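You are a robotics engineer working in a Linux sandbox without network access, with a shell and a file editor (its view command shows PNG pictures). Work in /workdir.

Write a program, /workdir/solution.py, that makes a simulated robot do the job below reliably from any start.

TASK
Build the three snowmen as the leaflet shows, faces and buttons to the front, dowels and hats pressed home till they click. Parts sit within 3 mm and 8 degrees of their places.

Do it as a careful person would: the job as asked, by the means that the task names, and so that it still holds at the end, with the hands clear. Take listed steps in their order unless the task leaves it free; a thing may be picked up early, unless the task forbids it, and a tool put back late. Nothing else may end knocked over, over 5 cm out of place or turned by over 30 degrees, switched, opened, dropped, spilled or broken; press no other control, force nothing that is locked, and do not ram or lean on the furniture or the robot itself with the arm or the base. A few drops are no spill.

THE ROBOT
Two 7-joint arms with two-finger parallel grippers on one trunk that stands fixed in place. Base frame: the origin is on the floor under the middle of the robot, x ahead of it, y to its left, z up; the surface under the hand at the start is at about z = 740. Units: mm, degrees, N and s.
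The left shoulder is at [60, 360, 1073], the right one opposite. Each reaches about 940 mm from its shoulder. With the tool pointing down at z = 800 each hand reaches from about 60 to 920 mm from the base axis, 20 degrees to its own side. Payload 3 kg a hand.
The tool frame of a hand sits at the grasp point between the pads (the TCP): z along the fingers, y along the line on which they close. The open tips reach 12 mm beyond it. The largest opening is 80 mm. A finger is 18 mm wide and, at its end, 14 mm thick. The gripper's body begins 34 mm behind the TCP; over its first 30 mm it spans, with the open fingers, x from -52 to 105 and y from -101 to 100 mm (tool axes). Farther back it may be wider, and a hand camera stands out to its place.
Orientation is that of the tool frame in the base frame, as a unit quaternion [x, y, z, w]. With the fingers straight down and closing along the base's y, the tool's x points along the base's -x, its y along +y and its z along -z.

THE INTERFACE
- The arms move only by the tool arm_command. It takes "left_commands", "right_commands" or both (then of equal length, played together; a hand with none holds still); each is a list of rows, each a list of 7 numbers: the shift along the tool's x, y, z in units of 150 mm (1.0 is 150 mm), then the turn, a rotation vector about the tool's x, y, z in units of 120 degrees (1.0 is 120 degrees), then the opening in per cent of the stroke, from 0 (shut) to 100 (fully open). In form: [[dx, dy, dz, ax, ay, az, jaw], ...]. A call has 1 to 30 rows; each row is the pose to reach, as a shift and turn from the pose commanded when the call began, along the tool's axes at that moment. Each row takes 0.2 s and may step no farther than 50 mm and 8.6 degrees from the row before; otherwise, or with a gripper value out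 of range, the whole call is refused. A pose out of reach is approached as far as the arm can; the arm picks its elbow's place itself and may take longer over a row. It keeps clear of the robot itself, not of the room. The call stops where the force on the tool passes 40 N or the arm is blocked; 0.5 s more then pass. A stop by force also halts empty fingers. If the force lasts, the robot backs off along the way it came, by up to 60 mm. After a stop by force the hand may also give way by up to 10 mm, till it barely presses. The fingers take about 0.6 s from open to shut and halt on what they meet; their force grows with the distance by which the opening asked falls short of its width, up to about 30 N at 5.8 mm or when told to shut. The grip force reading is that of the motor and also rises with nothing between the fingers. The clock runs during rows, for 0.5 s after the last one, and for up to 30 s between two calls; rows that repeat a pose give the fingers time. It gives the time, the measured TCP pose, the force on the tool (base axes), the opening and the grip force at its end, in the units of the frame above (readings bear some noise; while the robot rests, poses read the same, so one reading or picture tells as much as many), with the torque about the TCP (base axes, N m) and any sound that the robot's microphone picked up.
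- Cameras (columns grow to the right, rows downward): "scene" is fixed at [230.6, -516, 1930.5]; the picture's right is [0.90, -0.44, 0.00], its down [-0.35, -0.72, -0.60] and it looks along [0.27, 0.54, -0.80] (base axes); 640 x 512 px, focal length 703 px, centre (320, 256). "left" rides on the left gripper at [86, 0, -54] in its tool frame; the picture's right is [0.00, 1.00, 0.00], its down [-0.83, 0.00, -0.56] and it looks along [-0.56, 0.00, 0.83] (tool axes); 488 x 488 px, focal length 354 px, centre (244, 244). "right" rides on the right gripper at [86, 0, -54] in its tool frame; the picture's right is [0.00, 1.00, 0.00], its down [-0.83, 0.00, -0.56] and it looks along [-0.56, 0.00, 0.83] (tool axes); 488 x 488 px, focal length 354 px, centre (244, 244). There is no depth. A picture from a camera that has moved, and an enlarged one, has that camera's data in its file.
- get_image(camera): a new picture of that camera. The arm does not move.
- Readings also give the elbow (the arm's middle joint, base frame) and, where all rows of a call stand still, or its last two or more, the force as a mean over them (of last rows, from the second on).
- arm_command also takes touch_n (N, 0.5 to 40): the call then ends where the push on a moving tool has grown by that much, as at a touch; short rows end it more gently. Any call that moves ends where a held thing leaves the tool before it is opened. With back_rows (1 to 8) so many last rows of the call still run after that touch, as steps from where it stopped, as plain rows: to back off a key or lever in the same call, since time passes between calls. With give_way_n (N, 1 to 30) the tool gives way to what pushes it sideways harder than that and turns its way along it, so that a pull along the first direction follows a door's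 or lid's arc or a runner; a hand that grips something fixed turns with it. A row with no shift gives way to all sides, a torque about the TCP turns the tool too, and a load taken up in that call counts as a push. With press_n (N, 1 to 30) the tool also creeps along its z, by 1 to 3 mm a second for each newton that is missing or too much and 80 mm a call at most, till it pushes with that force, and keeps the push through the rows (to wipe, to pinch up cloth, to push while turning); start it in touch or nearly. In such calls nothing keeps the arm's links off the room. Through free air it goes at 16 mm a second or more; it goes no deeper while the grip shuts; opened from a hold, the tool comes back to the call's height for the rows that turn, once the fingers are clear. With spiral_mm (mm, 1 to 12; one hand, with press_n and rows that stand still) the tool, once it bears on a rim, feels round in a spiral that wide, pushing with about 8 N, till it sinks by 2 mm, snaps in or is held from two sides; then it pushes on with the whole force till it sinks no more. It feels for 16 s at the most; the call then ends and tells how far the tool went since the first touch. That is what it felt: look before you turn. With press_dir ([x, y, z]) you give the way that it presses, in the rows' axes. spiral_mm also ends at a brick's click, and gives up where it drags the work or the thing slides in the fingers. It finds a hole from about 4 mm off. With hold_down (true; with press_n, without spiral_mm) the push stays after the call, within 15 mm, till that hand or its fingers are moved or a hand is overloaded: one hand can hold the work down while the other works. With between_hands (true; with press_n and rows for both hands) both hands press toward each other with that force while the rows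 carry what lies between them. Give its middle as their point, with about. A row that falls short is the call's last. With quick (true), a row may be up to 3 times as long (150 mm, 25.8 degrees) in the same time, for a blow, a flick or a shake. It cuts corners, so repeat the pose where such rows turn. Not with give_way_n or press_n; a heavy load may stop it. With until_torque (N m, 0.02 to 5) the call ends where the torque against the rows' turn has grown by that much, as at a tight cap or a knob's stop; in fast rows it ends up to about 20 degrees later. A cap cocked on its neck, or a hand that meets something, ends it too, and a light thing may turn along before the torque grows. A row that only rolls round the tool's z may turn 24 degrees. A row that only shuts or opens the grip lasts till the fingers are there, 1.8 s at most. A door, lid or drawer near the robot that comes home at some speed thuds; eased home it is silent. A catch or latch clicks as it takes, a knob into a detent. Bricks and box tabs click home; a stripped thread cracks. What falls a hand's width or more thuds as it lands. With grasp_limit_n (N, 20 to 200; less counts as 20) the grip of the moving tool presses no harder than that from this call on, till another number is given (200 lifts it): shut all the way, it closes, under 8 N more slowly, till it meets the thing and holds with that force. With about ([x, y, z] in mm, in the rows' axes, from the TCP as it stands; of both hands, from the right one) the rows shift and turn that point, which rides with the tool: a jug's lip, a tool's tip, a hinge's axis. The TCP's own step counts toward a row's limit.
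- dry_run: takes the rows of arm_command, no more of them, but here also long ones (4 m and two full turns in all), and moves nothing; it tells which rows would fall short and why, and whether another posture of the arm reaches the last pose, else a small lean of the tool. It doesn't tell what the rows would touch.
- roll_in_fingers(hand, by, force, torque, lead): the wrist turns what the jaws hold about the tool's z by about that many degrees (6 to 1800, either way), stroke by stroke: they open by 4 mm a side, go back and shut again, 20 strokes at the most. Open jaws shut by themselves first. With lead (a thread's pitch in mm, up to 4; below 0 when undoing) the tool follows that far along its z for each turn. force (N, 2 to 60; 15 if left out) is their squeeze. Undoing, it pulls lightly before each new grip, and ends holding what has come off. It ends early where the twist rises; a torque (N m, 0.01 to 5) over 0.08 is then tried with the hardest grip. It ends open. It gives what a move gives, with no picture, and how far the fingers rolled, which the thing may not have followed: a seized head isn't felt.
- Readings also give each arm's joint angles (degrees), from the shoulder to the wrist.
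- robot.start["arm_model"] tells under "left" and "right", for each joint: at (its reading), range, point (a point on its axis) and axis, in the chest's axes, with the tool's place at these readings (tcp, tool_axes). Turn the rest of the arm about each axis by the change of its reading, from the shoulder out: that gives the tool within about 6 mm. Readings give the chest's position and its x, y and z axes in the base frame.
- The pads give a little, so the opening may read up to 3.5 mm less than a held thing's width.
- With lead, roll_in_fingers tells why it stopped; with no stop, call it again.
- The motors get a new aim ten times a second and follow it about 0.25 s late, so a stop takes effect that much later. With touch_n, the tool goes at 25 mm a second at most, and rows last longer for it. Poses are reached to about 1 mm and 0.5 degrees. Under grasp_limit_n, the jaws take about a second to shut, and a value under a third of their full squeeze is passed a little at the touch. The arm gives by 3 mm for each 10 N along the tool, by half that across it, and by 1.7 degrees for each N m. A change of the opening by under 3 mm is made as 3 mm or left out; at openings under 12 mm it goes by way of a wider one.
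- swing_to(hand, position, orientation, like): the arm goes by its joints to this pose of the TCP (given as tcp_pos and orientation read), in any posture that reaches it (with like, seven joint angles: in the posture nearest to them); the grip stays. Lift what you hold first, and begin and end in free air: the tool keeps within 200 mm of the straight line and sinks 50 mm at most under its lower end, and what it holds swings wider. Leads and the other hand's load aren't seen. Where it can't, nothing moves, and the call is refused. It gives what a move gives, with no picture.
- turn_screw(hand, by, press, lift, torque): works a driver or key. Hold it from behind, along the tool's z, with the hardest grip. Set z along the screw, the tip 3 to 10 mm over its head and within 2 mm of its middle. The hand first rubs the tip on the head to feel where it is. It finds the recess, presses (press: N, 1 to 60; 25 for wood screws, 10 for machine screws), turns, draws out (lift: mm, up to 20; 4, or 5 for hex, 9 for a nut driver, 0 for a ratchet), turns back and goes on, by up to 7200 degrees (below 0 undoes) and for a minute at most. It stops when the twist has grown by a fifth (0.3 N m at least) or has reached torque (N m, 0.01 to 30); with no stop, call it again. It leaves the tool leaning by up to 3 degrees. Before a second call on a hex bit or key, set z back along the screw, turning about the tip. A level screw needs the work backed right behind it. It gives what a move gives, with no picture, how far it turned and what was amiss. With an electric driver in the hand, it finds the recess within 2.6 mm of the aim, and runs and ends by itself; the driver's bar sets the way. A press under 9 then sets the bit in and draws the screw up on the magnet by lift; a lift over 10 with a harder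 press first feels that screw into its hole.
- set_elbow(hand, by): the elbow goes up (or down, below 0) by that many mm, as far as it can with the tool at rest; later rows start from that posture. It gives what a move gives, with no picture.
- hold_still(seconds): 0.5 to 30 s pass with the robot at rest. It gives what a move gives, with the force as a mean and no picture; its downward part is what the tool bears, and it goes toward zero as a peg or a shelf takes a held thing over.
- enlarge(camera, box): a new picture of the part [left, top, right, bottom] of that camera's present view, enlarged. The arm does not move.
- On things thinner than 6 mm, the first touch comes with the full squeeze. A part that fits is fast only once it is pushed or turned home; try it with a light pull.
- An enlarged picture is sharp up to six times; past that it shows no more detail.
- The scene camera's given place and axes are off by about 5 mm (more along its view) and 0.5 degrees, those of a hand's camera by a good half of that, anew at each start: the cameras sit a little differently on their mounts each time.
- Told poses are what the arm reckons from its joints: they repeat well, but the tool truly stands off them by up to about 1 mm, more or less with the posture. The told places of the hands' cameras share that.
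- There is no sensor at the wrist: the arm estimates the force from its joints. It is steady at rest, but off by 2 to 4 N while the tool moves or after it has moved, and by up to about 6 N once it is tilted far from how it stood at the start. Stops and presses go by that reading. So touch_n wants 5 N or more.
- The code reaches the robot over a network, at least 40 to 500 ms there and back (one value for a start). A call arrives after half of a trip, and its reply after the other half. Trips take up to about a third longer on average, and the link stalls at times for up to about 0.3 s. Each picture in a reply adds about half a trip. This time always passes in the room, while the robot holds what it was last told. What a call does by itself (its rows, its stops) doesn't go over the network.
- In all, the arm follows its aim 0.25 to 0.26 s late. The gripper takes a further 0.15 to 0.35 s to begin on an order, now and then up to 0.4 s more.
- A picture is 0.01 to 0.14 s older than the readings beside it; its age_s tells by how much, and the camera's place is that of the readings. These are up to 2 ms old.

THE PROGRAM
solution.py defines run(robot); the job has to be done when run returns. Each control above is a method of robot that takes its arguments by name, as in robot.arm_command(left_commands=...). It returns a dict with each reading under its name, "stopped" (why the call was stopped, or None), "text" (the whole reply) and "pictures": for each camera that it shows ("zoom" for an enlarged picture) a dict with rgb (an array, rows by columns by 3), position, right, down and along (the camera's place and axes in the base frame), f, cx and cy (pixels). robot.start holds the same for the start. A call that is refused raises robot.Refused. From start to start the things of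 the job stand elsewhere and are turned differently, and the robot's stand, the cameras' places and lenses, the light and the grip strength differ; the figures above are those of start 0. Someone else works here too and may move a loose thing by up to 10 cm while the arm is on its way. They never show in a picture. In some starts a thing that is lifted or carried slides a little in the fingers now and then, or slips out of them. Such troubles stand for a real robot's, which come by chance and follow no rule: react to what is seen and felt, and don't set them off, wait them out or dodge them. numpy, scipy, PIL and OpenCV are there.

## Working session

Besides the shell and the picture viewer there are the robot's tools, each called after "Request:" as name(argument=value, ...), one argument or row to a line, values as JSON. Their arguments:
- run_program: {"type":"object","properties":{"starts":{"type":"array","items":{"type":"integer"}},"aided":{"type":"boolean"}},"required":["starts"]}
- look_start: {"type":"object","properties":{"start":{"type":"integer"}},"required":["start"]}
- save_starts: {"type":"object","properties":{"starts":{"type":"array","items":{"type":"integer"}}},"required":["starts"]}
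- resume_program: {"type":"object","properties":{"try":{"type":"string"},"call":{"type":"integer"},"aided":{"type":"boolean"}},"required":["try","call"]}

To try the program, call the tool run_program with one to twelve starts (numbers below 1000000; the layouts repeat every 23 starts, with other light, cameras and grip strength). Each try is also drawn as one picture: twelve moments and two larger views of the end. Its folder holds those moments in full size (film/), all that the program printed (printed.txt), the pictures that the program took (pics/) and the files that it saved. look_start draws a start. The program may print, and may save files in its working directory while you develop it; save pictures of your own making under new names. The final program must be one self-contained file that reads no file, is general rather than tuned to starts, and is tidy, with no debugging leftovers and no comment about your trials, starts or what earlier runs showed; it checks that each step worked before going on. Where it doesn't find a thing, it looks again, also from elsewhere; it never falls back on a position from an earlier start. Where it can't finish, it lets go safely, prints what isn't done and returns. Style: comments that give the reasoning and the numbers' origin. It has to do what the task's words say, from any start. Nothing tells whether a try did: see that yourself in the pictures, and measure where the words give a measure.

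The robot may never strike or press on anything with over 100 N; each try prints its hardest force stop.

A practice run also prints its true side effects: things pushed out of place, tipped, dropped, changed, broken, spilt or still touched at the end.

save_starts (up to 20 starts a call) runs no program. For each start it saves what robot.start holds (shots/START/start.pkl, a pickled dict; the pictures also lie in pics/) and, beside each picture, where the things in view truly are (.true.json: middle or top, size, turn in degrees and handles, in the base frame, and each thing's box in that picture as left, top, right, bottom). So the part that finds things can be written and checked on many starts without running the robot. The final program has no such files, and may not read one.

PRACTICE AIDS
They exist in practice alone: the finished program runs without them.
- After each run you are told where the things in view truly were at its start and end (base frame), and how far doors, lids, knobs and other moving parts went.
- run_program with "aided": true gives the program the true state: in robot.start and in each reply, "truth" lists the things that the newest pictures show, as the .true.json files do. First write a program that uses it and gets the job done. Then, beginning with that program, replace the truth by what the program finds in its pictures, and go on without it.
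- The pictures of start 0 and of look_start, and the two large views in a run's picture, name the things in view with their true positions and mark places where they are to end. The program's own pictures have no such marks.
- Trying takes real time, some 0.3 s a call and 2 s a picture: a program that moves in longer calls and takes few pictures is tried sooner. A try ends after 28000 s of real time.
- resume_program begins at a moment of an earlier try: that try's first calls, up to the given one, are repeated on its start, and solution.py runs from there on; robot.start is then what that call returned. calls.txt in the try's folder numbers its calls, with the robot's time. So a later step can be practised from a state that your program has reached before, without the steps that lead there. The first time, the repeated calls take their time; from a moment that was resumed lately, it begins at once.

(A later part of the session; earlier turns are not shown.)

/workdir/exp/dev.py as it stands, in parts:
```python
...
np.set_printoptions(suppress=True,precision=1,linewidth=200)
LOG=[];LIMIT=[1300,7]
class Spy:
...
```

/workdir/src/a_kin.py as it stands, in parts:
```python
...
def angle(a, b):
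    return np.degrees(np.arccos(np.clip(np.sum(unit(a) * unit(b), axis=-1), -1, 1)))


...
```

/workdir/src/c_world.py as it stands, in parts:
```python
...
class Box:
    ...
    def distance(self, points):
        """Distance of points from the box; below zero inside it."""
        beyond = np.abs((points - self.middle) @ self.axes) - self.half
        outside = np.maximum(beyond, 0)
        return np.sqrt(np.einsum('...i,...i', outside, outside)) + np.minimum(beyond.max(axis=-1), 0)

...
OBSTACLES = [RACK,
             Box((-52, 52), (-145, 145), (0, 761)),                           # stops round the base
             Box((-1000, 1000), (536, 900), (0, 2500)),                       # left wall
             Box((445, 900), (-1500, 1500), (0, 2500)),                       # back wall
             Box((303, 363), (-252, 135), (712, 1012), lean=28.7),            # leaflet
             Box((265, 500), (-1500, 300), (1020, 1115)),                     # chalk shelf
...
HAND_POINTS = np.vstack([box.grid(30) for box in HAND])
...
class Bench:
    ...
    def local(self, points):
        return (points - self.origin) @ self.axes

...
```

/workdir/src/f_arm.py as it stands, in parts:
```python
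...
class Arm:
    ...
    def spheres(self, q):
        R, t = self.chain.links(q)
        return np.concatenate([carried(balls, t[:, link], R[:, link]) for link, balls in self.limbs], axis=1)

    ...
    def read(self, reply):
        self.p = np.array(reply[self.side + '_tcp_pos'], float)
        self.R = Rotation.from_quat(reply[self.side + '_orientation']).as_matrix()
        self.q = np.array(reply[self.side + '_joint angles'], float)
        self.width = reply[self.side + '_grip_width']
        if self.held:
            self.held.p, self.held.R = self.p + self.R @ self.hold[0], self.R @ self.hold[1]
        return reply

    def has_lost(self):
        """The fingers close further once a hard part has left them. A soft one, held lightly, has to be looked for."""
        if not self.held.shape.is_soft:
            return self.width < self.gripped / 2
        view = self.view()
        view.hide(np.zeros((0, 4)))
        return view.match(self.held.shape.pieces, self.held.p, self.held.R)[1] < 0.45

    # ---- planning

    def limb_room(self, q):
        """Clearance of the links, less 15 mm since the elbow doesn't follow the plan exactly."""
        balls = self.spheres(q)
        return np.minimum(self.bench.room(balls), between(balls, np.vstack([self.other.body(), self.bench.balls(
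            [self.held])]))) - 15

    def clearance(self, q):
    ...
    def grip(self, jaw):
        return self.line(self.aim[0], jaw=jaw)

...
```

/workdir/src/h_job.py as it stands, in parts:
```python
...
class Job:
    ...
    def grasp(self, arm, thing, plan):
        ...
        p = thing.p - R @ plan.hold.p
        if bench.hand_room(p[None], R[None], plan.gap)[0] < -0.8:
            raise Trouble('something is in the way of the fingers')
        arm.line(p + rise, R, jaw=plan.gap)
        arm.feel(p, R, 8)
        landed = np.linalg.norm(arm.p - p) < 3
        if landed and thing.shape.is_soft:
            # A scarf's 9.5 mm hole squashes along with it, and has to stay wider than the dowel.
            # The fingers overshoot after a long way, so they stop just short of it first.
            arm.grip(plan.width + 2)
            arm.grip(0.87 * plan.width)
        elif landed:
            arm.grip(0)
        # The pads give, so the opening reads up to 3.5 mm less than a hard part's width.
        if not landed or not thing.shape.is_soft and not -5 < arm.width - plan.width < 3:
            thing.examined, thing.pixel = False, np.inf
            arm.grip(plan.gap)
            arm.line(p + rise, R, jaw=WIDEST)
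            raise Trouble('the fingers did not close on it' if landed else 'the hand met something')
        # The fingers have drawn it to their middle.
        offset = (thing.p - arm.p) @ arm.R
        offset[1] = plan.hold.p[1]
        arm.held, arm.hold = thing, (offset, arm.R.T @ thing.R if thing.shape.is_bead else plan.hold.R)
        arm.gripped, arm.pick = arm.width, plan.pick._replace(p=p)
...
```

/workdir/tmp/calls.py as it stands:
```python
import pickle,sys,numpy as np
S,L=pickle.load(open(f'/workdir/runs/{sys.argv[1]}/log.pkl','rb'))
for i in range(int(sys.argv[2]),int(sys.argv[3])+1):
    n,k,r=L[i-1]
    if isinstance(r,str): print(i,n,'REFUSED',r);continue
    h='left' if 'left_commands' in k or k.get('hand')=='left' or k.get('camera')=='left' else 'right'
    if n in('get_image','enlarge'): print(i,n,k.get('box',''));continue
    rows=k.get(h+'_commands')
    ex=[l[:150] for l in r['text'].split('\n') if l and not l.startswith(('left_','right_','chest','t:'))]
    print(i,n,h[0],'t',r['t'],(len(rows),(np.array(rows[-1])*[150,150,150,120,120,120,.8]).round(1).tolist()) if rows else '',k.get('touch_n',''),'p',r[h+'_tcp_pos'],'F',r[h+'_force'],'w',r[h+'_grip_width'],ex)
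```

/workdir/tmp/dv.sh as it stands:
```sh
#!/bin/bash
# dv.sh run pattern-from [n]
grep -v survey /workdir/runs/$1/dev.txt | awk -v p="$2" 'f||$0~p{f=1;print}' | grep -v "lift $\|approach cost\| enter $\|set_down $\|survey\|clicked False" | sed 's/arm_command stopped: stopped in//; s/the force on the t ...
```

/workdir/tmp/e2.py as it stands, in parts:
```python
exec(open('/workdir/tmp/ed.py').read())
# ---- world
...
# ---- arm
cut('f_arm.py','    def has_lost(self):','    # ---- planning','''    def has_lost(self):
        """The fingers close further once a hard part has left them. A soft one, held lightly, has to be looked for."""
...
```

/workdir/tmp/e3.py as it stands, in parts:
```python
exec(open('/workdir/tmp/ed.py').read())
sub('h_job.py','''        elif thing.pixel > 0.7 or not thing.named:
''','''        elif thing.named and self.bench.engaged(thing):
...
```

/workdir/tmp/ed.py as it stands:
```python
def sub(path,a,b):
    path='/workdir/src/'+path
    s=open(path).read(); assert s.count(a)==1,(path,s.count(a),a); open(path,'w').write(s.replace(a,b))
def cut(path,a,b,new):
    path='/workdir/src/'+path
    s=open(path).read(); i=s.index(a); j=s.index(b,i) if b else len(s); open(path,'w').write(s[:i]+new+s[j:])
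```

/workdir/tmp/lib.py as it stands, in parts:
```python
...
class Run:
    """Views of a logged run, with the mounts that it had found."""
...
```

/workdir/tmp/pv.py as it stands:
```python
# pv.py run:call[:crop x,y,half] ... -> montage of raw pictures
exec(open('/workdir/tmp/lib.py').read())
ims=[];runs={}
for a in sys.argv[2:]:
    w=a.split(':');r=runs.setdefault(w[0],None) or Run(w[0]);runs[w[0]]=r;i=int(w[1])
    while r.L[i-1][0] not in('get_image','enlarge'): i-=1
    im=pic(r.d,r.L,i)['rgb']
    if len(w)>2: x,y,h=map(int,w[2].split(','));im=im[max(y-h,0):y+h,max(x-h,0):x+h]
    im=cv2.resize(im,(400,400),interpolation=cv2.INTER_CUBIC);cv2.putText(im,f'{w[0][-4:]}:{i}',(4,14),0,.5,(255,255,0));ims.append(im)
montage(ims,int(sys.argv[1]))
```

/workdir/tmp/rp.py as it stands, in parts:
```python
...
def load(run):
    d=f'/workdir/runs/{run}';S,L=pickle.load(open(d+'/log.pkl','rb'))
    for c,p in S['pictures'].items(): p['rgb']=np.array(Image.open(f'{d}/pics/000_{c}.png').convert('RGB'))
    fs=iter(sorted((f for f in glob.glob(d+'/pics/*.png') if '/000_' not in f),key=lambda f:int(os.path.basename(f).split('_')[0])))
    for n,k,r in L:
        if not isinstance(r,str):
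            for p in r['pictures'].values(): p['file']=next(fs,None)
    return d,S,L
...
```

```bash
cd /workdir && cat > tmp/e4.py <<'EOF'
exec(open('/workdir/tmp/ed.py').read())
cut('f_arm.py','    def has_lost(self):','    # ---- planning','''    def has_lost(self):
        """The fingers close further once a hard part has left them; a soft one pushed back with 2 to 4 N."""
        return self.squeeze < 1.2 if self.held.shape.is_soft else self.width < self.gripped / 2

''')
sub('f_arm.py',"""        self.width = reply[self.side + '_grip_width']
""","""        self.width, self.squeeze = reply[self.side + '_grip_width'], reply[self.side + '_finger_force']
""")
sub('h_job.py','''            # The fingers overshoot after a long way, so they stop just short of it first.
            arm.grip(plan.width + 2)
            arm.grip(0.87 * plan.width)
''','''            # The fingers may overshoot on soft things; a second order brings them back.
            for jaw in plan.width + 2, 0.88 * plan.width, 0.88 * plan.width:
                arm.grip(jaw)
''')
sub('h_job.py','''        if not landed or not thing.shape.is_soft and not -5 < arm.width - plan.width < 3:
''','''        if not (landed and arm.squeeze > 1.2 and -5.5 < arm.width - plan.width < 3):
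''')
EOF
python3 tmp/e4.py; sed -i 's/LIMIT=\[1300,7\]/LIMIT=[1700,12]/' exp/dev.py; ./mk.sh dev
```

```text
2022 solution.py
```

Request:
run_program(
  starts=[0,1,4,7,11,15,21,22],
  aided=true,
)

```text
start 0: the program ran to its end; ended at 914 s after 479 calls; force stops 0; side effects: none; picture: runs/014_start0/film.png
truly, at the start (base frame, mm): red buttoned ball middle [660.0, 556.0, 774.0], turned -52.0 degrees; red buttoned belly middle [511.0, 280.0, 769.0], turned 79.0 degrees; red scarf ring middle [745.0, 176.0, 760.0], turned -90.0 degrees; red cheeked head middle [634.0, 403.0, 765.0], turned 162.0 degrees; green buttoned ball middle [526.0, 444.0, 770.0], turned -106.0 degrees; green buttoned belly middle [762.0, 634.0, 757.0], turned 167.0 degrees; green scarf ring middle [745.0, 106.0, 760.0], turned -90.0 degrees; green cheeked head middle [636.0, 662.0, 754.0], turned -156.0 degrees; blue buttoned ball middle [681.0, 326.0, 767.0], turned -167.0 degrees; blue buttoned belly middle [704.0, 382.0, 764.0], turned -13.0 degrees; blue scarf ring middle [745.0, 246.0, 760.0], turned -90.0 degrees; blue cheeked head middle [551.0, 378.0, 761.0], turned -53.0 degrees; red tipped dowel middle [745.0, -144.0, 830.0], turned -90.0 degrees; red banded hat middle [615.0, -184.0, 762.0], turned -90.0 degrees; green tipped dowel middle [745.0, -204.0, 822.0], turned -90.0 degrees; green banded hat middle [595.0, -34.0, 761.0], turned -90.0 degrees
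truly, at the end (base frame, mm): red buttoned ball middle [601.0, 261.0, 794.0], turned -91.0 degrees; red buttoned belly middle [601.0, 260.0, 839.0], turned -91.0 degrees; red scarf ring middle [601.0, 260.0, 863.0], turned -120.0 degrees; red cheeked head middle [595.0, 260.0, 883.0], turned -90.0 degrees; green buttoned ball middle [600.0, 171.0, 790.0], turned -92.0 degrees; green buttoned belly middle [600.0, 171.0, 828.0], turned -91.0 degrees; green scarf ring middle [600.0, 171.0, 850.0], turned -118.0 degrees; green cheeked head middle [594.0, 170.0, 868.0], turned -88.0 degrees; blue buttoned ball middle [600.0, 87.0, 787.0], turned -90.0 degrees; blue buttoned belly middle [600.0, 87.0, 819.0], turned -90.0 degrees; blue scarf ring middle [599.0, 87.0, 837.0], turned -115.0 degrees; blue cheeked head middle [594.0, 87.0, 854.0], turned -91.0 degrees; red banded hat middle [600.0, 260.0, 913.0], turned 26.0 degrees; green banded hat middle [600.0, 170.0, 894.0], turned -55.0 degrees; blue banded hat middle [599.0, 86.0, 877.0], turned 137.0 degrees; stock room door middle [635.0, -618.0, 999.0], turned to 92.0 degrees (shut 0.0, open 100.0)
truly, parts that move: stock room door turns from 0 (shut) to 100 (open) degrees: 92 at the start, 92 to 92 on the way, 92 at the end
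The green belly: it sits 0.0 mm high and 10 degrees turned
The blue hat: the snowman leans
All three snowmen are built.

start 1: the program ran to its end; ended at 901 s after 464 calls; force stops 0; side effects: snow blue scarf is still touched; picture: runs/014_start1/film.png
truly, at the start (base frame, mm): red buttoned ball middle [687.0, 602.0, 774.0], turned -178.0 degrees; red buttoned belly middle [562.0, 341.0, 769.0], turned -139.0 degrees; red scarf ring middle [795.0, 176.0, 760.0], turned -90.0 degrees; red cheeked head middle [705.0, 404.0, 765.0], turned 87.0 degrees; green buttoned ball middle [462.0, 476.0, 761.0], turned 109.0 degrees; green buttoned belly middle [775.0, 560.0, 766.0], turned -59.0 degrees; green scarf ring middle [795.0, 106.0, 760.0], turned -90.0 degrees; green cheeked head middle [881.0, 394.0, 753.0], turned 95.0 degrees; blue buttoned ball middle [756.0, 324.0, 767.0], turned 3.0 degrees; blue buttoned belly middle [818.0, 452.0, 764.0], turned 109.0 degrees; blue scarf ring middle [795.0, 246.0, 760.0], turned -90.0 degrees; blue cheeked head middle [539.0, 562.0, 761.0], turned -99.0 degrees; red tipped dowel middle [795.0, -144.0, 830.0], turned -90.0 degrees; red banded hat middle [665.0, -184.0, 762.0], turned -90.0 degrees; green tipped dowel middle [795.0, -204.0, 822.0], turned -90.0 degrees; green banded hat middle [645.0, -34.0, 761.0], turned -90.0 degrees
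truly, at the end (base frame, mm): red buttoned ball middle [654.0, 238.0, 795.0], turned -83.0 degrees; green buttoned ball middle [664.0, 149.0, 795.0], turned -84.0 degrees; green buttoned belly middle [664.0, 151.0, 834.0], turned -83.0 degrees; green scarf ring middle [664.0, 151.0, 855.0], turned -92.0 degrees; blue buttoned ball middle [673.0, 66.0, 795.0], turned -100.0 degrees; blue buttoned belly middle [673.0, 67.0, 827.0], turned -83.0 degrees; blue scarf ring middle [638.0, 44.0, 928.0], turned 20.0 degrees; blue cheeked head middle [539.0, 562.0, 761.0], turned -99.0 degrees; red banded hat middle [665.0, -184.0, 762.0], turned -90.0 degrees; green tipped dowel middle [664.0, 150.0, 829.0], turned -69.0 degrees; green banded hat middle [645.0, -34.0, 761.0], turned -90.0 degrees; blue tipped dowel middle [673.0, 66.0, 825.0], turned -61.0 degrees; blue banded hat middle [665.0, -109.0, 759.0], turned -90.0 degrees; plinth middle [664.0, 153.0, 764.0], turned -84.0 degrees; bead board middle [695.0, 176.0, 756.0], turned -90.0 degrees; snowman leaflet middle [970.0, 96.0, 873.0], turned -90.0 degrees
The green ball: it sits 0.0 mm high and 6 degrees turned
The blue scarf: its dowel is not to be seen
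While setting down the blue scarf: it cannot be put there as it is held
The blue scarf: its dowel is not to be seen
The blue scarf: its dowel is not to be seen
The blue scarf: its dowel is not to be seen
The blue scarf: the fingers did not close on it
The blue scarf: the fingers did not close on it
The blue scarf: its dowel is not to be seen
         ~~~~~~~~~~~~~~~~~~~~~^^^^^^^^^^^
  File "solution.py", line 1970, in f
    if s.t>LIMIT[0] or sum('TROUBLE' in l for l in DEV)>LIMIT[1]: raise RuntimeError('dev limit')
                                                                  ^^^^^^^^^^^^^^^^^^^^^^^^^^^^^^^
RuntimeError: dev limit

start 4: the program ran to its end; ended at 1118 s after 595 calls; force stops 0; side effects: none; picture: runs/014_start4/film.png
truly, at the start (base frame, mm): red buttoned ball middle [744.0, 545.0, 774.0], turned 101.0 degrees; red buttoned belly middle [615.0, 438.0, 769.0], turned -17.0 degrees; red scarf ring middle [795.0, 126.0, 760.0], turned -90.0 degrees; red cheeked head middle [782.0, 344.0, 765.0], turned 105.0 degrees; green buttoned ball middle [539.0, 503.0, 770.0], turned 137.0 degrees; green buttoned belly middle [826.0, 513.0, 766.0], turned 160.0 degrees; green scarf ring middle [795.0, 56.0, 760.0], turned -90.0 degrees; green cheeked head middle [693.0, 350.0, 763.0], turned 62.0 degrees; blue buttoned ball middle [884.0, 348.0, 758.0], turned -75.0 degrees; blue buttoned belly middle [710.0, 421.0, 764.0], turned -52.0 degrees; blue scarf ring middle [795.0, 196.0, 760.0], turned -90.0 degrees; blue cheeked head middle [581.0, 367.0, 761.0], turned -168.0 degrees; red tipped dowel middle [795.0, -194.0, 830.0], turned -90.0 degrees; red banded hat middle [665.0, -234.0, 762.0], turned -90.0 degrees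; green tipped dowel middle [795.0, -254.0, 822.0], turned -90.0 degrees; green banded hat middle [645.0, -84.0, 761.0], turned -90.0 degrees
truly, at the end (base frame, mm): red buttoned ball middle [651.0, 211.0, 794.0], turned -91.0 degrees; red buttoned belly middle [651.0, 210.0, 839.0], turned -91.0 degrees; red scarf ring middle [651.0, 210.0, 863.0], turned -112.0 degrees; red cheeked head middle [645.0, 210.0, 883.0], turned -91.0 degrees; green buttoned ball middle [651.0, 121.0, 790.0], turned -86.0 degrees; green buttoned belly middle [651.0, 120.0, 828.0], turned -90.0 degrees; green scarf ring middle [650.0, 120.0, 850.0], turned -118.0 degrees; green cheeked head middle [645.0, 120.0, 868.0], turned -90.0 degrees; blue buttoned ball middle [652.0, 37.0, 787.0], turned -90.0 degrees; blue buttoned belly middle [652.0, 37.0, 819.0], turned -90.0 degrees; blue scarf ring middle [652.0, 37.0, 837.0], turned -122.0 degrees; blue cheeked head middle [646.0, 37.0, 854.0], turned -91.0 degrees; red banded hat middle [650.0, 210.0, 913.0], turned -112.0 degrees; green banded hat middle [650.0, 120.0, 894.0], turned -129.0 degrees; blue banded hat middle [652.0, 37.0, 877.0], turned 124.0 degrees; stock room door middle [685.0, -668.0, 999.0], turned to 92.0 degrees (shut 0.0, open 100.0)
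truly, parts that move: stock room door turns from 0 (shut) to 100 (open) degrees: 92 at the start, 92 to 92 on the way, 92 at the end
The red ball: stopped (left hand): the held thing left the tool; the commanded pose is now the measured one
The green scarf: the fingers did not close on it
The red hat: stopped (right hand): the held thing left the tool; the commanded pose is now the measured one
The red hat: it did not come up with the hand
The red hat: the snowman leans
The blue hat: the snowman leans
The blue hat: it sits 2.4 mm high and 0 degrees turned
The blue hat: it sits 2.2 mm high and 0 degrees turned
The blue hat: it sits 2.3 mm high and 0 degrees turned
All three snowmen are built.

start 7: the program ran to its end; ended at 976 s after 457 calls; force stops 0; side effects: none; picture: runs/014_start7/film.png
truly, at the start (base frame, mm): red buttoned ball middle [663.0, 616.0, 774.0], turned -153.0 degrees; red buttoned belly middle [568.0, 279.0, 769.0], turned 115.0 degrees; red scarf ring middle [795.0, 226.0, 760.0], turned -90.0 degrees; red cheeked head middle [679.0, 420.0, 765.0], turned -72.0 degrees; green buttoned ball middle [568.0, 493.0, 770.0], turned 28.0 degrees; green buttoned belly middle [724.0, 515.0, 766.0], turned 160.0 degrees; green scarf ring middle [795.0, 156.0, 760.0], turned -90.0 degrees; green cheeked head middle [751.0, 701.0, 754.0], turned -41.0 degrees; blue buttoned ball middle [850.0, 434.0, 767.0], turned 93.0 degrees; blue buttoned belly middle [836.0, 693.0, 755.0], turned -150.0 degrees; blue scarf ring middle [795.0, 296.0, 760.0], turned -90.0 degrees; blue cheeked head middle [540.0, 564.0, 761.0], turned 6.0 degrees; red tipped dowel middle [795.0, -94.0, 830.0], turned -90.0 degrees; red banded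 hat middle [665.0, -134.0, 762.0], turned -90.0 degrees; green tipped dowel middle [795.0, -154.0, 822.0], turned -90.0 degrees; green banded hat middle [649.0, 3.0, 761.0], turned -54.0 degrees
truly, at the end (base frame, mm): red buttoned ball middle [649.0, 311.0, 794.0], turned -88.0 degrees; red buttoned belly middle [649.0, 311.0, 839.0], turned -98.0 degrees; red scarf ring middle [649.0, 310.0, 863.0], turned -119.0 degrees; red cheeked head middle [644.0, 310.0, 883.0], turned -90.0 degrees; green buttoned ball middle [650.0, 220.0, 790.0], turned -89.0 degrees; green buttoned belly middle [649.0, 220.0, 828.0], turned -90.0 degrees; green scarf ring middle [649.0, 220.0, 850.0], turned -120.0 degrees; green cheeked head middle [644.0, 220.0, 868.0], turned -90.0 degrees; blue buttoned ball middle [649.0, 137.0, 787.0], turned -90.0 degrees; blue buttoned belly middle [649.0, 137.0, 819.0], turned -92.0 degrees; blue scarf ring middle [649.0, 136.0, 837.0], turned -122.0 degrees; blue cheeked head middle [643.0, 137.0, 854.0], turned -90.0 degrees; red banded hat middle [649.0, 310.0, 913.0], turned 171.0 degrees; green banded hat middle [649.0, 221.0, 894.0], turned 178.0 degrees; blue tipped dowel middle [649.0, 137.0, 815.0], turned -56.0 degrees; blue banded hat middle [648.0, 136.0, 877.0], turned -137.0 degrees
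The green scarf: the fingers did not close on it
The green hat: the snowman leans
All three snowmen are built.

start 11: the program ran to its end; ended at 991 s after 578 calls; force stops 3, the hardest at 40 N; side effects: none; picture: runs/014_start11/film.png
truly, at the start (base frame, mm): red buttoned ball middle [610.0, 592.0, 765.0], turned 171.0 degrees; red buttoned belly middle [587.0, 398.0, 769.0], turned 98.0 degrees; red scarf ring middle [745.0, 126.0, 760.0], turned -90.0 degrees; red cheeked head middle [746.0, 417.0, 765.0], turned -50.0 degrees; green buttoned ball middle [499.0, 318.0, 770.0], turned 86.0 degrees; green buttoned belly middle [678.0, 319.0, 766.0], turned -40.0 degrees; green scarf ring middle [745.0, 56.0, 760.0], turned -90.0 degrees; green cheeked head middle [661.0, 418.0, 763.0], turned 9.0 degrees; blue buttoned ball middle [797.0, 335.0, 767.0], turned 29.0 degrees; blue buttoned belly middle [709.0, 627.0, 756.0], turned 53.0 degrees; blue scarf ring middle [745.0, 196.0, 760.0], turned -90.0 degrees; blue cheeked head middle [541.0, 508.0, 761.0], turned 5.0 degrees; red tipped dowel middle [745.0, -194.0, 830.0], turned -90.0 degrees; red banded hat middle [615.0, -234.0, 762.0], turned -90.0 degrees; green tipped dowel middle [745.0, -254.0, 822.0], turned -90.0 degrees; green banded hat middle [581.0, -90.0, 761.0], turned 115.0 degrees
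truly, at the end (base frame, mm): red buttoned ball middle [600.0, 211.0, 794.0], turned -92.0 degrees; red buttoned belly middle [600.0, 211.0, 839.0], turned -90.0 degrees; red scarf ring middle [600.0, 211.0, 863.0], turned -119.0 degrees; red cheeked head middle [595.0, 211.0, 883.0], turned -88.0 degrees; green buttoned ball middle [601.0, 120.0, 790.0], turned -90.0 degrees; green buttoned belly middle [600.0, 121.0, 829.0], turned -90.0 degrees; green scarf ring middle [600.0, 121.0, 850.0], turned -108.0 degrees; green cheeked head middle [594.0, 121.0, 868.0], turned -90.0 degrees; blue buttoned ball middle [602.0, 38.0, 787.0], turned -90.0 degrees; blue buttoned belly middle [709.0, 627.0, 756.0], turned 53.0 degrees; blue scarf ring middle [745.0, 196.0, 760.0], turned -90.0 degrees; blue cheeked head middle [541.0, 508.0, 761.0], turned 5.0 degrees; red banded hat middle [600.0, 211.0, 913.0], turned -105.0 degrees; green banded hat middle [599.0, 121.0, 894.0], turned 61.0 degrees; blue tipped dowel middle [601.0, 38.0, 815.0], turned -75.0 degrees; blue banded hat middle [615.0, -159.0, 759.0], turned -90.0 degrees
The blue belly: stopped (left hand): the force on the tool passed its limit at 40 N (the readings are from after the stop); the commanded pose is now the measured one
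The blue belly: the hand met something
The blue belly: stopped (left hand): the force on the tool passed its limit at 40 N (the readings are from after the stop); the commanded pose is now the measured one
The blue belly: the hand met something
The blue belly: the hand met something
The blue belly: the hand met something
The blue belly: the hand met something
The blue belly: the hand met something
The blue belly: stopped (left hand): the force on the tool passed its limit at 40 N (the readings are from after the stop); the commanded pose is now the measured one
The blue belly: the hand met something
The blue belly: the hand met something
The blue belly: the hand met something
The green hat: the snowman leans
Not done: blue belly, blue scarf, blue head, blue hat

start 15: the program ran to its end; ended at 1059 s after 564 calls; force stops 0; side effects: none; picture: runs/014_start15/film.png
truly, at the start (base frame, mm): red buttoned ball middle [660.0, 506.0, 774.0], turned -52.0 degrees; red buttoned belly middle [553.0, 418.0, 769.0], turned -21.0 degrees; red scarf ring middle [745.0, 126.0, 760.0], turned -90.0 degrees; red cheeked head middle [705.0, 591.0, 756.0], turned -23.0 degrees; green buttoned ball middle [405.0, 497.0, 761.0], turned 48.0 degrees; green buttoned belly middle [611.0, 602.0, 757.0], turned 116.0 degrees; green scarf ring middle [745.0, 56.0, 760.0], turned -90.0 degrees; green cheeked head middle [742.0, 494.0, 763.0], turned 39.0 degrees; blue buttoned ball middle [711.0, 412.0, 767.0], turned 60.0 degrees; blue buttoned belly middle [828.0, 290.0, 756.0], turned 156.0 degrees; blue scarf ring middle [745.0, 196.0, 760.0], turned -90.0 degrees; blue cheeked head middle [572.0, 526.0, 761.0], turned -117.0 degrees; red tipped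 dowel middle [745.0, -194.0, 830.0], turned -90.0 degrees; red banded hat middle [601.0, -241.0, 762.0], turned 22.0 degrees; green tipped dowel middle [745.0, -254.0, 822.0], turned -90.0 degrees; green banded hat middle [595.0, -84.0, 761.0], turned -90.0 degrees
truly, at the end (base frame, mm): red buttoned ball middle [599.0, 211.0, 794.0], turned -90.0 degrees; red buttoned belly middle [599.0, 211.0, 839.0], turned -90.0 degrees; red scarf ring middle [599.0, 212.0, 863.0], turned -122.0 degrees; red cheeked head middle [593.0, 212.0, 883.0], turned -90.0 degrees; green buttoned ball middle [359.0, 24.0, 761.0], turned -80.0 degrees; green buttoned belly middle [611.0, 602.0, 757.0], turned 116.0 degrees; green scarf ring middle [745.0, 56.0, 760.0], turned -90.0 degrees; green cheeked head middle [742.0, 494.0, 763.0], turned 39.0 degrees; blue buttoned ball middle [600.0, 38.0, 787.0], turned -91.0 degrees; blue buttoned belly middle [600.0, 38.0, 819.0], turned -88.0 degrees; blue scarf ring middle [600.0, 38.0, 837.0], turned -124.0 degrees; blue cheeked head middle [595.0, 38.0, 854.0], turned -91.0 degrees; red banded hat middle [599.0, 211.0, 913.0], turned -3.0 degrees; green tipped dowel middle [600.0, 121.0, 823.0], turned -74.0 degrees; green banded hat middle [595.0, -84.0, 761.0], turned -90.0 degrees; blue tipped dowel middle [600.0, 38.0, 815.0], turned -75.0 degrees
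While looking for the green ball: the robot refuses the way
While looking for the green ball: the robot refuses the way
While looking for the green ball: the robot refuses the way
While looking for the green ball: the robot refuses the way
While looking for the green ball: the robot refuses the way
While looking for the green ball: the robot refuses the way
While looking for the green ball: the robot refuses the way
While looking for the green ball: the robot refuses the way
Not done: green ball, green belly, green scarf, green head, green hat

start 21: the program ran to its end; ended at 829 s after 543 calls; force stops 2, the hardest at 40 N; side effects: none; picture: runs/014_start21/film.png
truly, at the start (base frame, mm): red buttoned ball middle [634.0, 592.0, 765.0], turned -155.0 degrees; red scarf ring middle [745.0, 126.0, 760.0], turned -90.0 degrees; red cheeked head middle [722.0, 414.0, 765.0], turned 37.0 degrees; green buttoned ball middle [491.0, 415.0, 770.0], turned 65.0 degrees; green buttoned belly middle [725.0, 623.0, 757.0], turned -18.0 degrees; green scarf ring middle [745.0, 56.0, 760.0], turned -90.0 degrees; green cheeked head middle [653.0, 461.0, 763.0], turned -80.0 degrees; blue buttoned ball middle [681.0, 320.0, 767.0], turned 151.0 degrees; blue buttoned belly middle [635.0, 398.0, 764.0], turned 99.0 degrees; blue scarf ring middle [745.0, 196.0, 760.0], turned -90.0 degrees; blue cheeked head middle [503.0, 516.0, 761.0], turned -90.0 degrees; red tipped dowel middle [745.0, -194.0, 830.0], turned -90.0 degrees; red banded hat middle [615.0, -234.0, 762.0], turned -90.0 degrees; green tipped dowel middle [745.0, -254.0, 822.0], turned -90.0 degrees; green banded hat middle [607.0, -103.0, 761.0], turned 21.0 degrees; blue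 tipped dowel middle [745.0, -134.0, 814.0], turned -90.0 degrees
truly, at the end (base frame, mm): red buttoned ball middle [600.0, 211.0, 794.0], turned -91.0 degrees; red buttoned belly middle [599.0, 210.0, 839.0], turned -90.0 degrees; red scarf ring middle [745.0, 126.0, 760.0], turned -90.0 degrees; red cheeked head middle [722.0, 414.0, 765.0], turned 37.0 degrees; green buttoned ball middle [601.0, 121.0, 790.0], turned -89.0 degrees; green buttoned belly middle [725.0, 623.0, 757.0], turned -18.0 degrees; green scarf ring middle [745.0, 56.0, 760.0], turned -90.0 degrees; green cheeked head middle [653.0, 461.0, 763.0], turned -80.0 degrees; blue buttoned ball middle [601.0, 37.0, 787.0], turned -91.0 degrees; blue buttoned belly middle [635.0, 398.0, 764.0], turned 99.0 degrees; blue scarf ring middle [745.0, 196.0, 760.0], turned -90.0 degrees; blue cheeked head middle [503.0, 516.0, 761.0], turned -90.0 degrees; red tipped dowel middle [599.0, 211.0, 832.0], turned -78.0 degrees; red banded hat middle [615.0, -234.0, 762.0], turned -90.0 degrees; green tipped dowel middle [600.0, 121.0, 823.0], turned -67.0 degrees; green banded hat middle [607.0, -103.0, 761.0], turned 21.0 degrees
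truly, parts that move: stock room door turns from 0 (shut) to 100 (open) degrees: 92 at the start, 92 to 92 on the way, 92 at the end
The red ball: something is in the way of the fingers
The red belly: the robot refuses the way
The green belly: the hand met something
The green belly: stopped (left hand): the force on the tool passed its limit at 40 N (the readings are from after the stop); the commanded pose is now the measured one
The green belly: the hand met something
The green belly: the hand met something
The green belly: the hand met something
The green belly: the hand met something
The green belly: the hand met something
The green belly: the hand met something
The green belly: stopped (left hand): the force on the tool passed its limit at 40 N (the readings are from after the stop); the commanded pose is now the measured one
The green belly: the hand met something
^^^^^^^^^^^^^^^^^^^^^^^^^^^^^^^^^^^^^^^^^
  File "solution.py", line 1970, in f
    if s.t>LIMIT[0] or sum('TROUBLE' in l for l in DEV)>LIMIT[1]: raise RuntimeError('dev limit')
                                                                  ^^^^^^^^^^^^^^^^^^^^^^^^^^^^^^^
RuntimeError: dev limit

start 22: the program ran to its end; ended at 1276 s after 657 calls; force stops 0; side effects: none; picture: runs/014_start22/film.png
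truly, at the start (base frame, mm): red buttoned ball middle [756.0, 693.0, 765.0], turned 153.0 degrees; red buttoned belly middle [419.0, 359.0, 760.0], turned -165.0 degrees; red scarf ring middle [745.0, 226.0, 760.0], turned -90.0 degrees; red cheeked head middle [634.0, 684.0, 756.0], turned 2.0 degrees; green buttoned ball middle [592.0, 434.0, 770.0], turned -84.0 degrees; green buttoned belly middle [871.0, 441.0, 757.0], turned 76.0 degrees; green scarf ring middle [745.0, 156.0, 760.0], turned -90.0 degrees; green cheeked head middle [747.0, 451.0, 763.0], turned -104.0 degrees; blue buttoned ball middle [737.0, 368.0, 767.0], turned -147.0 degrees; blue buttoned belly middle [783.0, 543.0, 764.0], turned 128.0 degrees; blue scarf ring middle [745.0, 296.0, 760.0], turned -90.0 degrees; blue cheeked head middle [502.0, 550.0, 761.0], turned 63.0 degrees; red tipped dowel middle [745.0, -94.0, 830.0], turned -90.0 degrees; red banded hat middle [615.0, -134.0, 762.0], turned -90.0 degrees; green tipped dowel middle [745.0, -154.0, 822.0], turned -90.0 degrees; green banded hat middle [577.0, 26.0, 761.0], turned 105.0 degrees
truly, at the end (base frame, mm): red buttoned ball middle [600.0, 311.0, 794.0], turned -89.0 degrees; red buttoned belly middle [600.0, 311.0, 839.0], turned -87.0 degrees; red scarf ring middle [600.0, 311.0, 863.0], turned -109.0 degrees; red cheeked head middle [594.0, 311.0, 883.0], turned -89.0 degrees; green buttoned ball middle [601.0, 221.0, 790.0], turned -90.0 degrees; green buttoned belly middle [600.0, 221.0, 828.0], turned -93.0 degrees; green scarf ring middle [600.0, 221.0, 850.0], turned -122.0 degrees; green cheeked head middle [595.0, 221.0, 868.0], turned -89.0 degrees; blue buttoned ball middle [600.0, 139.0, 787.0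], turned -89.0 degrees; blue buttoned belly middle [601.0, 139.0, 819.0], turned -90.0 degrees; blue scarf ring middle [601.0, 139.0, 837.0], turned -123.0 degrees; blue cheeked head middle [595.0, 139.0, 854.0], turned -89.0 degrees; red banded hat middle [599.0, 310.0, 913.0], turned 33.0 degrees; green banded hat middle [601.0, 221.0, 894.0], turned 122.0 degrees; blue tipped dowel middle [600.0, 138.0, 815.0], turned -68.0 degrees; blue banded hat middle [600.0, 139.0, 876.0], turned -117.0 degrees
The green ball: it is no longer where it was
The red belly: stopped (right hand): the held thing left the tool; the commanded pose is now the measured one
While looking for the red belly: the robot refuses the way
The green scarf: the fingers did not close on it
All three snowmen are built.
```

```bash
cd /workdir
tmp/dv.sh 014_start1 "blue belly left" 24; grep -n "blue belly" runs/014_start11/dev.txt | head -3 | cut -c1-200;  tmp/dv.sh 014_start11 "examine blue belly" 14
```

```text
[268-273] t547 grasp blue belly left on_the_table cost 3 [65, 0, 0] hold [0.4 0. 2.6] w 30.8/32.0
[276-276] t552 gauge_hold hold [ 0.7 -0.4 2. ] axis [-0.008, 0.074, -0.997] w 30.8 tool [30, 0, 0]
 call 277 row 2 (left hand): []
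[277-279] t558 release blue belly [488.7 434.1 754.3] tilt 0.2 yaw 75.1 | T [490.0, 433.0, 755.0] 0 74.0
[279-281] t561 examine blue belly [489.1 433.1 754.4] tilt 0.0 yaw 74.0 | T [490.0, 433.0, 755.0] 0 74.0
[281-286] t576 grasp blue belly left on_its_seat cost 13 [179, 45, 0] hold [-3.2 0. 6.6] w 30.8/32.0
[290-290] t582 gauge_hold hold [-2.8 -0.4 7. ] axis [0.748, -0.015, -0.663] w 30.4 tool [15, 45, 0]
[289-290] t582 sight_guide [652.3 87.8 875. ] [0.02, -0.002, 1.0]
 call 293 row 12 (left hand): []
 call 294 row 1 (left hand): []
[294-296] t598 release blue belly [650. 87.5 821.5] tilt 0.1 yaw -89.8 | T [650.0, 88.0, 819.0] 0 -90.0
[296-298] t600 inspect blue belly [649.7 88. 819. ] tilt 0.0 yaw -90.0 | T [650.0, 88.0, 819.0] 0 -90.0 high 0.0 None
[260-298] t600 build blue belly True
[298-301] t606 examine red scarf [794.5 175.2 760. ] tilt 0.0 yaw 90.0 | T [795.0, 176.0, 760.0] 0 -90.0 removed
 call 307 row 1 (left hand): the held thing left the tool; []
[301-308] t621 grasp red scarf left on_its_seat cost 13 [-101, 36, 0] hold [-5.7 0. 9.7] w 30.8/36.0
[312-312] t627 gauge_hold hold [-5.3 -0. 10.3] axis [0.587, 0.007, -0.809] w 30.8 tool [-120, 36, 0]
[311-312] t627 sight_guide [649. 261.2 910. ] [-0.002, 0.001, 1.0]
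[315-315] t632 gauge_hold hold [-5.5 -0.1 10.2] axis [0.6, 0.015, -0.8] w 30.8 tool [-120, 36, 0]
[316-318] t639 release red scarf [649.6 260.8 862.3] tilt 0.2 yaw 150.2 | T [650.0, 261.0, 863.0] 0 -109.0
[318-321] t643 inspect red scarf [649.4 260.6 863.2] tilt 0.1 yaw 150.3 | T [650.0, 261.0, 863.0] 0 -109.0 high 0.2 None
[298-321] t643 build red scarf True
[321-321] t643 examine green scarf [795.2 106.2 760. ] tilt 0.0 yaw 90.0 | T [795.0, 106.0, 760.0] 0 -90.0
 call 328 row 1 (left hand): the held thing left the tool; []
2:[14-16] t20 survey green ball[-101, 194, 771]; green ball[-13, 274, 771]; red ball[10, 468, 766]; red head[150, 297, 766]; blue belly[61, 300, 764]; blue head[-59, 390, 761]
3:[16-18] t22 survey green ball[-101, 194, 771]; green ball[-12, 273, 771]; red ball[11, 467, 766]; red head[151, 296, 766]; blue belly[61, 299, 764]; blue head[-59, 390, 761]; blue ball[79, 194, 767]
4:[18-20] t25 survey green ball[-101, 193, 771]; green ball[-12, 273, 771]; red ball[11, 467, 766]; red head[150, 296, 766]; blue belly[60, 299, 764]; blue head[-59, 390, 761]; blue ball[78, 194, 767]
[245-251] t449 examine blue belly?~ [709.1 626.7 756.6] tilt 0.0 yaw 90.0 | T [709.0, 627.0, 756.0] 90 53.0 removed
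[251-255] t456 examine red head [750.3 420.6 765.2] tilt 0.0 yaw -51.0 | T [746.0, 417.0, 765.0] 0 -50.0
[276-284] t495 examine blue belly [708.9 626. 757.1] tilt 88.1 yaw -38.7 | T [709.0, 627.0, 756.0] 90 53.0
 call 286 swing_to stopped: stopped (left hand): the force on the tool passed its limit []
[284-286] t505 grasp TROUBLE stopped (left hand): the force on the tool passed its limit at 40 N (the readings are from after the stop); the commanded pose is now the measured
 call 290 row 1 (left hand): []
 call 291 row 1 (left hand): []
 call 292 row 1 (left hand): []
 call 293 row 1 (left hand): []
[286-295] t518 grasp TROUBLE the hand met something
[295-299] t525 examine blue belly [708.2 625.7 757.4] tilt 92.5 yaw -34.2 | T [709.0, 627.0, 756.0] 90 53.0
 call 301 swing_to stopped: stopped (left hand): the force on the tool passed its limit []
[299-301] t535 grasp TROUBLE stopped (left hand): the force on the tool passed its limit at 40 N (the readings are from after the stop); the commanded pose is now the measured
 call 305 row 1 (left hand): []
```

```bash
cd /workdir && tmp/dv.sh 014_start1 "grasp green scarf" 12; python3 tmp/calls.py 014_start1 329 345 | cut -c1-150; cat > tmp/t25.py <<'EOF'
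exec(open('/workdir/tmp/lib.py').read())
run=Run(sys.argv[1]);b=run.bench
for i in map(int,sys.argv[2:]):
    n,k,r=run.L[i-1];h=k.get('hand','left');a=run.arms[h]
    for x in run.arms.values(): x.read(r)
    S=a.spheres(a.q)[0];loc=b.local(S[:,:3])
    print(i,'q',a.q,'p',b.local(a.p),'F',r[h+'_force'],'M',r[h+'_moment'],'lean',np.degrees(np.arctan2(a.R[1,0],a.R[0,0])).round(),np.degrees(np.arctan2(a.R[2,0],-a.R[2,2])).round(),(90-angle(a.R[2],Y)).round())
    d=np.array([bx.distance(loc)-S[:,3] for bx in OBSTACLES]);j=np.unravel_index(d.argmin(),d.shape);print('  limb',j,d.min(),loc[j[1]],'elbow',b.local(np.array(r[h+'_elbow'])))
    P=b.local(a.p+HAND_POINTS@a.R.T);d=np.array([bx.distance(P) for bx in OBSTACLES]);j=np.unravel_index(d.argmin(),d.shape);print('  hand',j[0],HAND_POINTS[j[1]],d.min(),P[j[1]])
    if n=='swing_to': print('  goal',b.local(np.array(k['position'])),np.array(k['like']))
EOF
python3 tmp/t25.py 014_start11 285 286 289 291 301; grep -n "swing_to stopped\|met something" runs/014_start21/dev.txt | head -3 | cut -c1-80
```

```text
[321-329] t661 grasp green scarf left on_its_seat cost 10 [-102, 30, 0] hold [-4.8 0. 9. ] w 28.9/31.6
[333-333] t665 gauge_hold hold [-5.2 0.1 8.9] axis [0.46, 0.013, -0.888] w 28.9 tool [-120, 30, 0]
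[332-333] t665 sight_guide [650.1 170.4 892.1] [0.003, -0.004, 1.0]
[336-336] t672 gauge_hold hold [-5.1 0. 9.1] axis [0.479, 0.019, -0.877] w 28.9 tool [-119, 27, 1]
[337-339] t678 release green scarf [650.1 170.6 848.9] tilt 0.4 yaw 150.2 | T [650.0, 171.0, 850.0] 0 -108.0
[339-341] t681 inspect green scarf [649.6 170.8 849.3] tilt 0.3 yaw 150.1 | T [650.0, 171.0, 850.0] 0 -108.0 high -0.3 None
[321-341] t681 build green scarf True
[341-341] t681 examine blue scarf [795.5 246.1 760. ] tilt 0.0 yaw 90.0 | T [795.0, 246.0, 760.0] 0 -90.0
 call 348 row 1 (left hand): the held thing left the tool; []
[341-349] t699 grasp blue scarf left on_its_seat cost 6 [-102, 12, 0] hold [-0.5 0. 8.6] w 23.8/28.0
[352-352] t702 gauge_hold hold [-1. 0. 8.1] axis [0.205, 0.037, -0.978] w 23.8 tool [-135, 12, 0]
[351-352] t702 sight_guide [650.1 88.6 875. ] [0.004, 0.004, 1.0]
329 arm_command l t 660.8 (1, [0.0, 0.0, 0.0, 0.0, 0.0, 0.0, 27.8])  p [795.2, 106.6, 770.2] F [1.2, -2.3, 1.0] w 28.9 ["left joints allow a turn abou
330 arm_command l t 662.0 (2, [27.6, 0.0, -47.6, 0.0, 0.0, 0.0, 27.8])  p [795.0, 106.6, 824.0] F [0.6, -0.5, -2.8] w 28.9 ["left joints allow a turn 
331 swing_to l t 664.1   p [681.1, 219.5, 966.9] F [0.3, -1.9, -1.8] w 28.9 []
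332 swing_to l t 665.2   p [673.9, 212.6, 938.6] F [0.9, 0.3, -1.7] w 28.9 []
333 get_image 
334 arm_command l t 666.8 (2, [42.7, -1.2, 24.2, -0.9, -2.8, -0.5, 27.8])  p [650.4, 169.9, 938.4] F [-0.4, 1.4, -2.0] w 28.9 ["left joints allow a tu
335 arm_command l t 672.1 (23, [-20.8, -0.6, 40.2, 0.0, 0.0, 0.0, 27.8]) 7 p [650.7, 169.7, 893.3] F [0.0, 0.2, -2.5] w 28.9 ["left joints allow a tur
336 get_image 
337 arm_command l t 674.7 (7, [-16.5, 0.1, 30.6, -0.1, 1.4, -0.0, 27.8]) 8 p [650.2, 170.5, 859.4] F [1.3, 1.2, 1.4] w 28.9 ["left joints allow a turn
338 arm_command l t 676.2 (2, [0.4, -0.5, -0.7, 0.0, 0.0, 0.0, 43.6])  p [650.3, 170.6, 859.4] F [0.5, -1.5, -1.8] w 43.7 ["left joints allow a turn a
339 arm_command l t 678.2 (4, [37.9, 1.5, -69.4, 0.0, 0.0, 0.0, 80.0])  p [650.1, 170.5, 938.2] F [1.4, -0.7, -0.8] w 79.6 ["left joints allow a turn 
340 swing_to l t 680.8   p [519.2, 170.8, 990.2] F [-1.7, 0.1, -2.8] w 79.6 []
341 enlarge [164, 191, 324, 351]
342 swing_to l t 687.9   p [709.3, 281.9, 917.4] F [-2.3, 0.8, -1.0] w 79.6 []
343 swing_to l t 689.7   p [796.0, 247.4, 822.8] F [-1.6, 1.0, -1.1] w 79.6 []
344 get_image 
345 arm_command l t 692.3 (2, [0.6, 0.0, 0.1, -0.0, 0.0, -0.0, 40.0])  p [795.9, 247.7, 823.1] F [-1.2, 1.0, -0.9] w 39.8 ["left joints allow a turn a
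285 q [ 17.1  35.7 -28.3  86.8 -10.1  76.8 -41.8] p [ 92.49 369.35 973.4 ] F [-2.6, -0.7, 1.1] M [0.0, -0.14, 0.06] lean 145.0 29.0 7.0
  limb (np.int64(5), np.int64(13)) 63.88626595626505 [ 160.16  285.37 1159.48] elbow [-295.79  201.85 1287.3 ]
  hand 5 [ -45.   45. -160.] 64.97125003157832 [ 202.86  318.98 1095.59]
  goal [ 92.14 368.94 973.59] [ 18.08  35.89 -29.45  86.95  -9.39  76.78 -42.12]
286 q [ -2.3  53.8 -12.5  77.9 -36.1  67.1 -54. ] p [111.96 487.74 826.  ] F [-3.1, -3.8, 0.0] M [-0.02, -0.16, -0.07] lean 118.0 45.0 1.0
  limb (np.int64(5), np.int64(13)) 58.94756563026168 [178.27 350.84 978.02] elbow [-238.96  265.83 1195.  ]
  hand 2 [ 20.5 101.  -34. ] 11.480915741005788 [205.84 524.52 866.14]
  goal [112.16 495.22 814.17] [ -4.12  54.87 -10.93  77.45 -38.28  66.15 -54.79]
289 q [ -2.2  55.1 -13.   77.5 -37.5  66.  -54.5] p [113.16 492.84 816.6 ] F [-2.6, -8.4, 3.1] M [0.75, -0.2, 0.12] lean 115.0 46.0 1.0
  limb (np.int64(6), np.int64(4)) 62.67444150234293 [-243.66  314.55 1197.17] elbow [-235.96  265.82 1188.2 ]
  hand 2 [ 96.24  13.   -47.34] 8.488668311021002 [110.21 527.51 918.88]
291 q [ -2.2  55.9 -13.1  76.9 -37.4  65.9 -54.3] p [113.56 492.74 811.1 ] F [-4.4, -4.3, 2.4] M [0.2, -0.26, 0.16] lean 116.0 46.0 1.0
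  limb (np.int64(6), np.int64(4)) 64.46190020900991 [-242.02  314.73 1193.09] elbow [-233.86  265.82 1183.9 ]
  hand 2 [ 96.24  13.   -47.34] 8.677156264844598 [110.64 527.32 913.41]
301 q [ -2.3  54.  -12.5  77.9 -36.3  66.9 -54. ] p [111.86 487.74 823.7 ] F [-2.4, -3.2, 1.2] M [-0.19, -0.05, 0.04] lean 118.0 45.0 1.0
  limb (np.int64(5), np.int64(13)) 59.977845048666154 [177.96 350.52 975.65] elbow [-237.86  265.52 1193.9 ]
  hand 2 [ 20.5 101.  -34. ] 11.834028349962068 [205.86 524.17 863.88]
  goal [111.47 494.97 814.48] [ -4.08  54.7  -10.95  77.72 -38.3   66.07 -54.72]
116:[232-240] t407 grasp TROUBLE the hand met something
136:   call 303 swing_to stopped: stopped (left hand): the force on the tool pas
141:[306-314] t522 grasp TROUBLE the hand met something
```

```bash
cd /workdir && python3 tmp/calls.py 014_start1 350 362 | cut -c1-118; python3 - <<'EOF'
import pickle
S,L=pickle.load(open('/workdir/runs/014_start1/log.pkl','rb'))
last={}
for i,(n,k,r) in enumerate(L):
    if isinstance(r,str): continue
    for t in r.get('truth') or []:
        if t['name'] in('plinth','blue buttoned belly') and t['centre']!=last.get(t['name']) and i>290:
            last[t['name']]=t['centre'];print(i+1,t['name'],t['centre'],t['yaw'],t['tilt'])
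EOF
python3 tmp/pv.py 3 014_start11:288 014_start11:283 014_start11:14 014_start1:352 014_start1:356 014_start1:359
```

```text
350 arm_command l t 700.4 (2, [11.5, 0.2, -53.8, 0.0, 0.0, 0.0, 24.6])  p [795.7, 246.8, 822.7] F [-1.0, -0.5, -4.0] w
351 swing_to l t 702.2   p [682.9, 121.7, 937.0] F [0.1, 0.6, -3.6] w 23.8 []
352 get_image 
353 arm_command l t 703.7 (2, [44.6, -0.2, 9.0, -2.0, 0.2, -0.6, 24.6])  p [651.6, 89.4, 936.7] F [-1.5, 1.3, -1.8] w 
354 arm_command l t 710.0 (29, [-12.9, -2.3, 61.5, 0.0, 0.0, 0.0, 24.6]) 7 p [651.8, 89.1, 884.0] F [0.8, 1.0, -0.2] w
355 arm_command l t 711.6 (5, [-1.3, 0.2, 9.8, -0.0, -0.2, -0.1, 24.6]) 7 p [651.7, 88.5, 882.2] F [-0.1, 0.8, -1.9] w
356 arm_command l t 713.4 (5, [-1.4, 0.6, 8.0, -0.0, -0.2, -0.1, 24.6]) 7 p [651.3, 88.9, 878.9] F [0.3, -0.2, 5.0] w 
357 get_image 
358 arm_command l t 715.1 (3, [13.5, 2.3, -60.1, 0.0, -0.7, -0.0, 24.6])  p [649.7, 88.5, 935.8] F [0.6, 0.0, -5.8] w 
359 swing_to l t 716.5   p [682.7, 120.3, 935.0] F [-1.3, -2.0, -2.5] w 23.4 []
360 get_image 
361 hold_still r t 718.8   p [479.7, -299.8, 1050.0] F [-1.2, 0.1, -0.2] w 80.0 []
362 hold_still r t 720.8   p [479.7, -299.8, 1050.0] F [-1.2, 0.2, -0.4] w 80.0 []
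292 blue buttoned belly [653.0, 88.0, 874.0] -90.0 1
293 blue buttoned belly [650.0, 88.0, 819.0] -90.0 1
294 blue buttoned belly [650.0, 87.0, 819.0] -90.0 1
295 blue buttoned belly [650.0, 88.0, 819.0] -90.0 0
358 blue buttoned belly [648.0, 81.0, 877.0] -90.0 9
359 blue buttoned belly [677.0, 100.0, 877.0] -83.0 23
362 blue buttoned belly [677.0, 99.0, 877.0] -83.0 23
363 blue buttoned belly [673.0, 67.0, 827.0] -83.0 2
```

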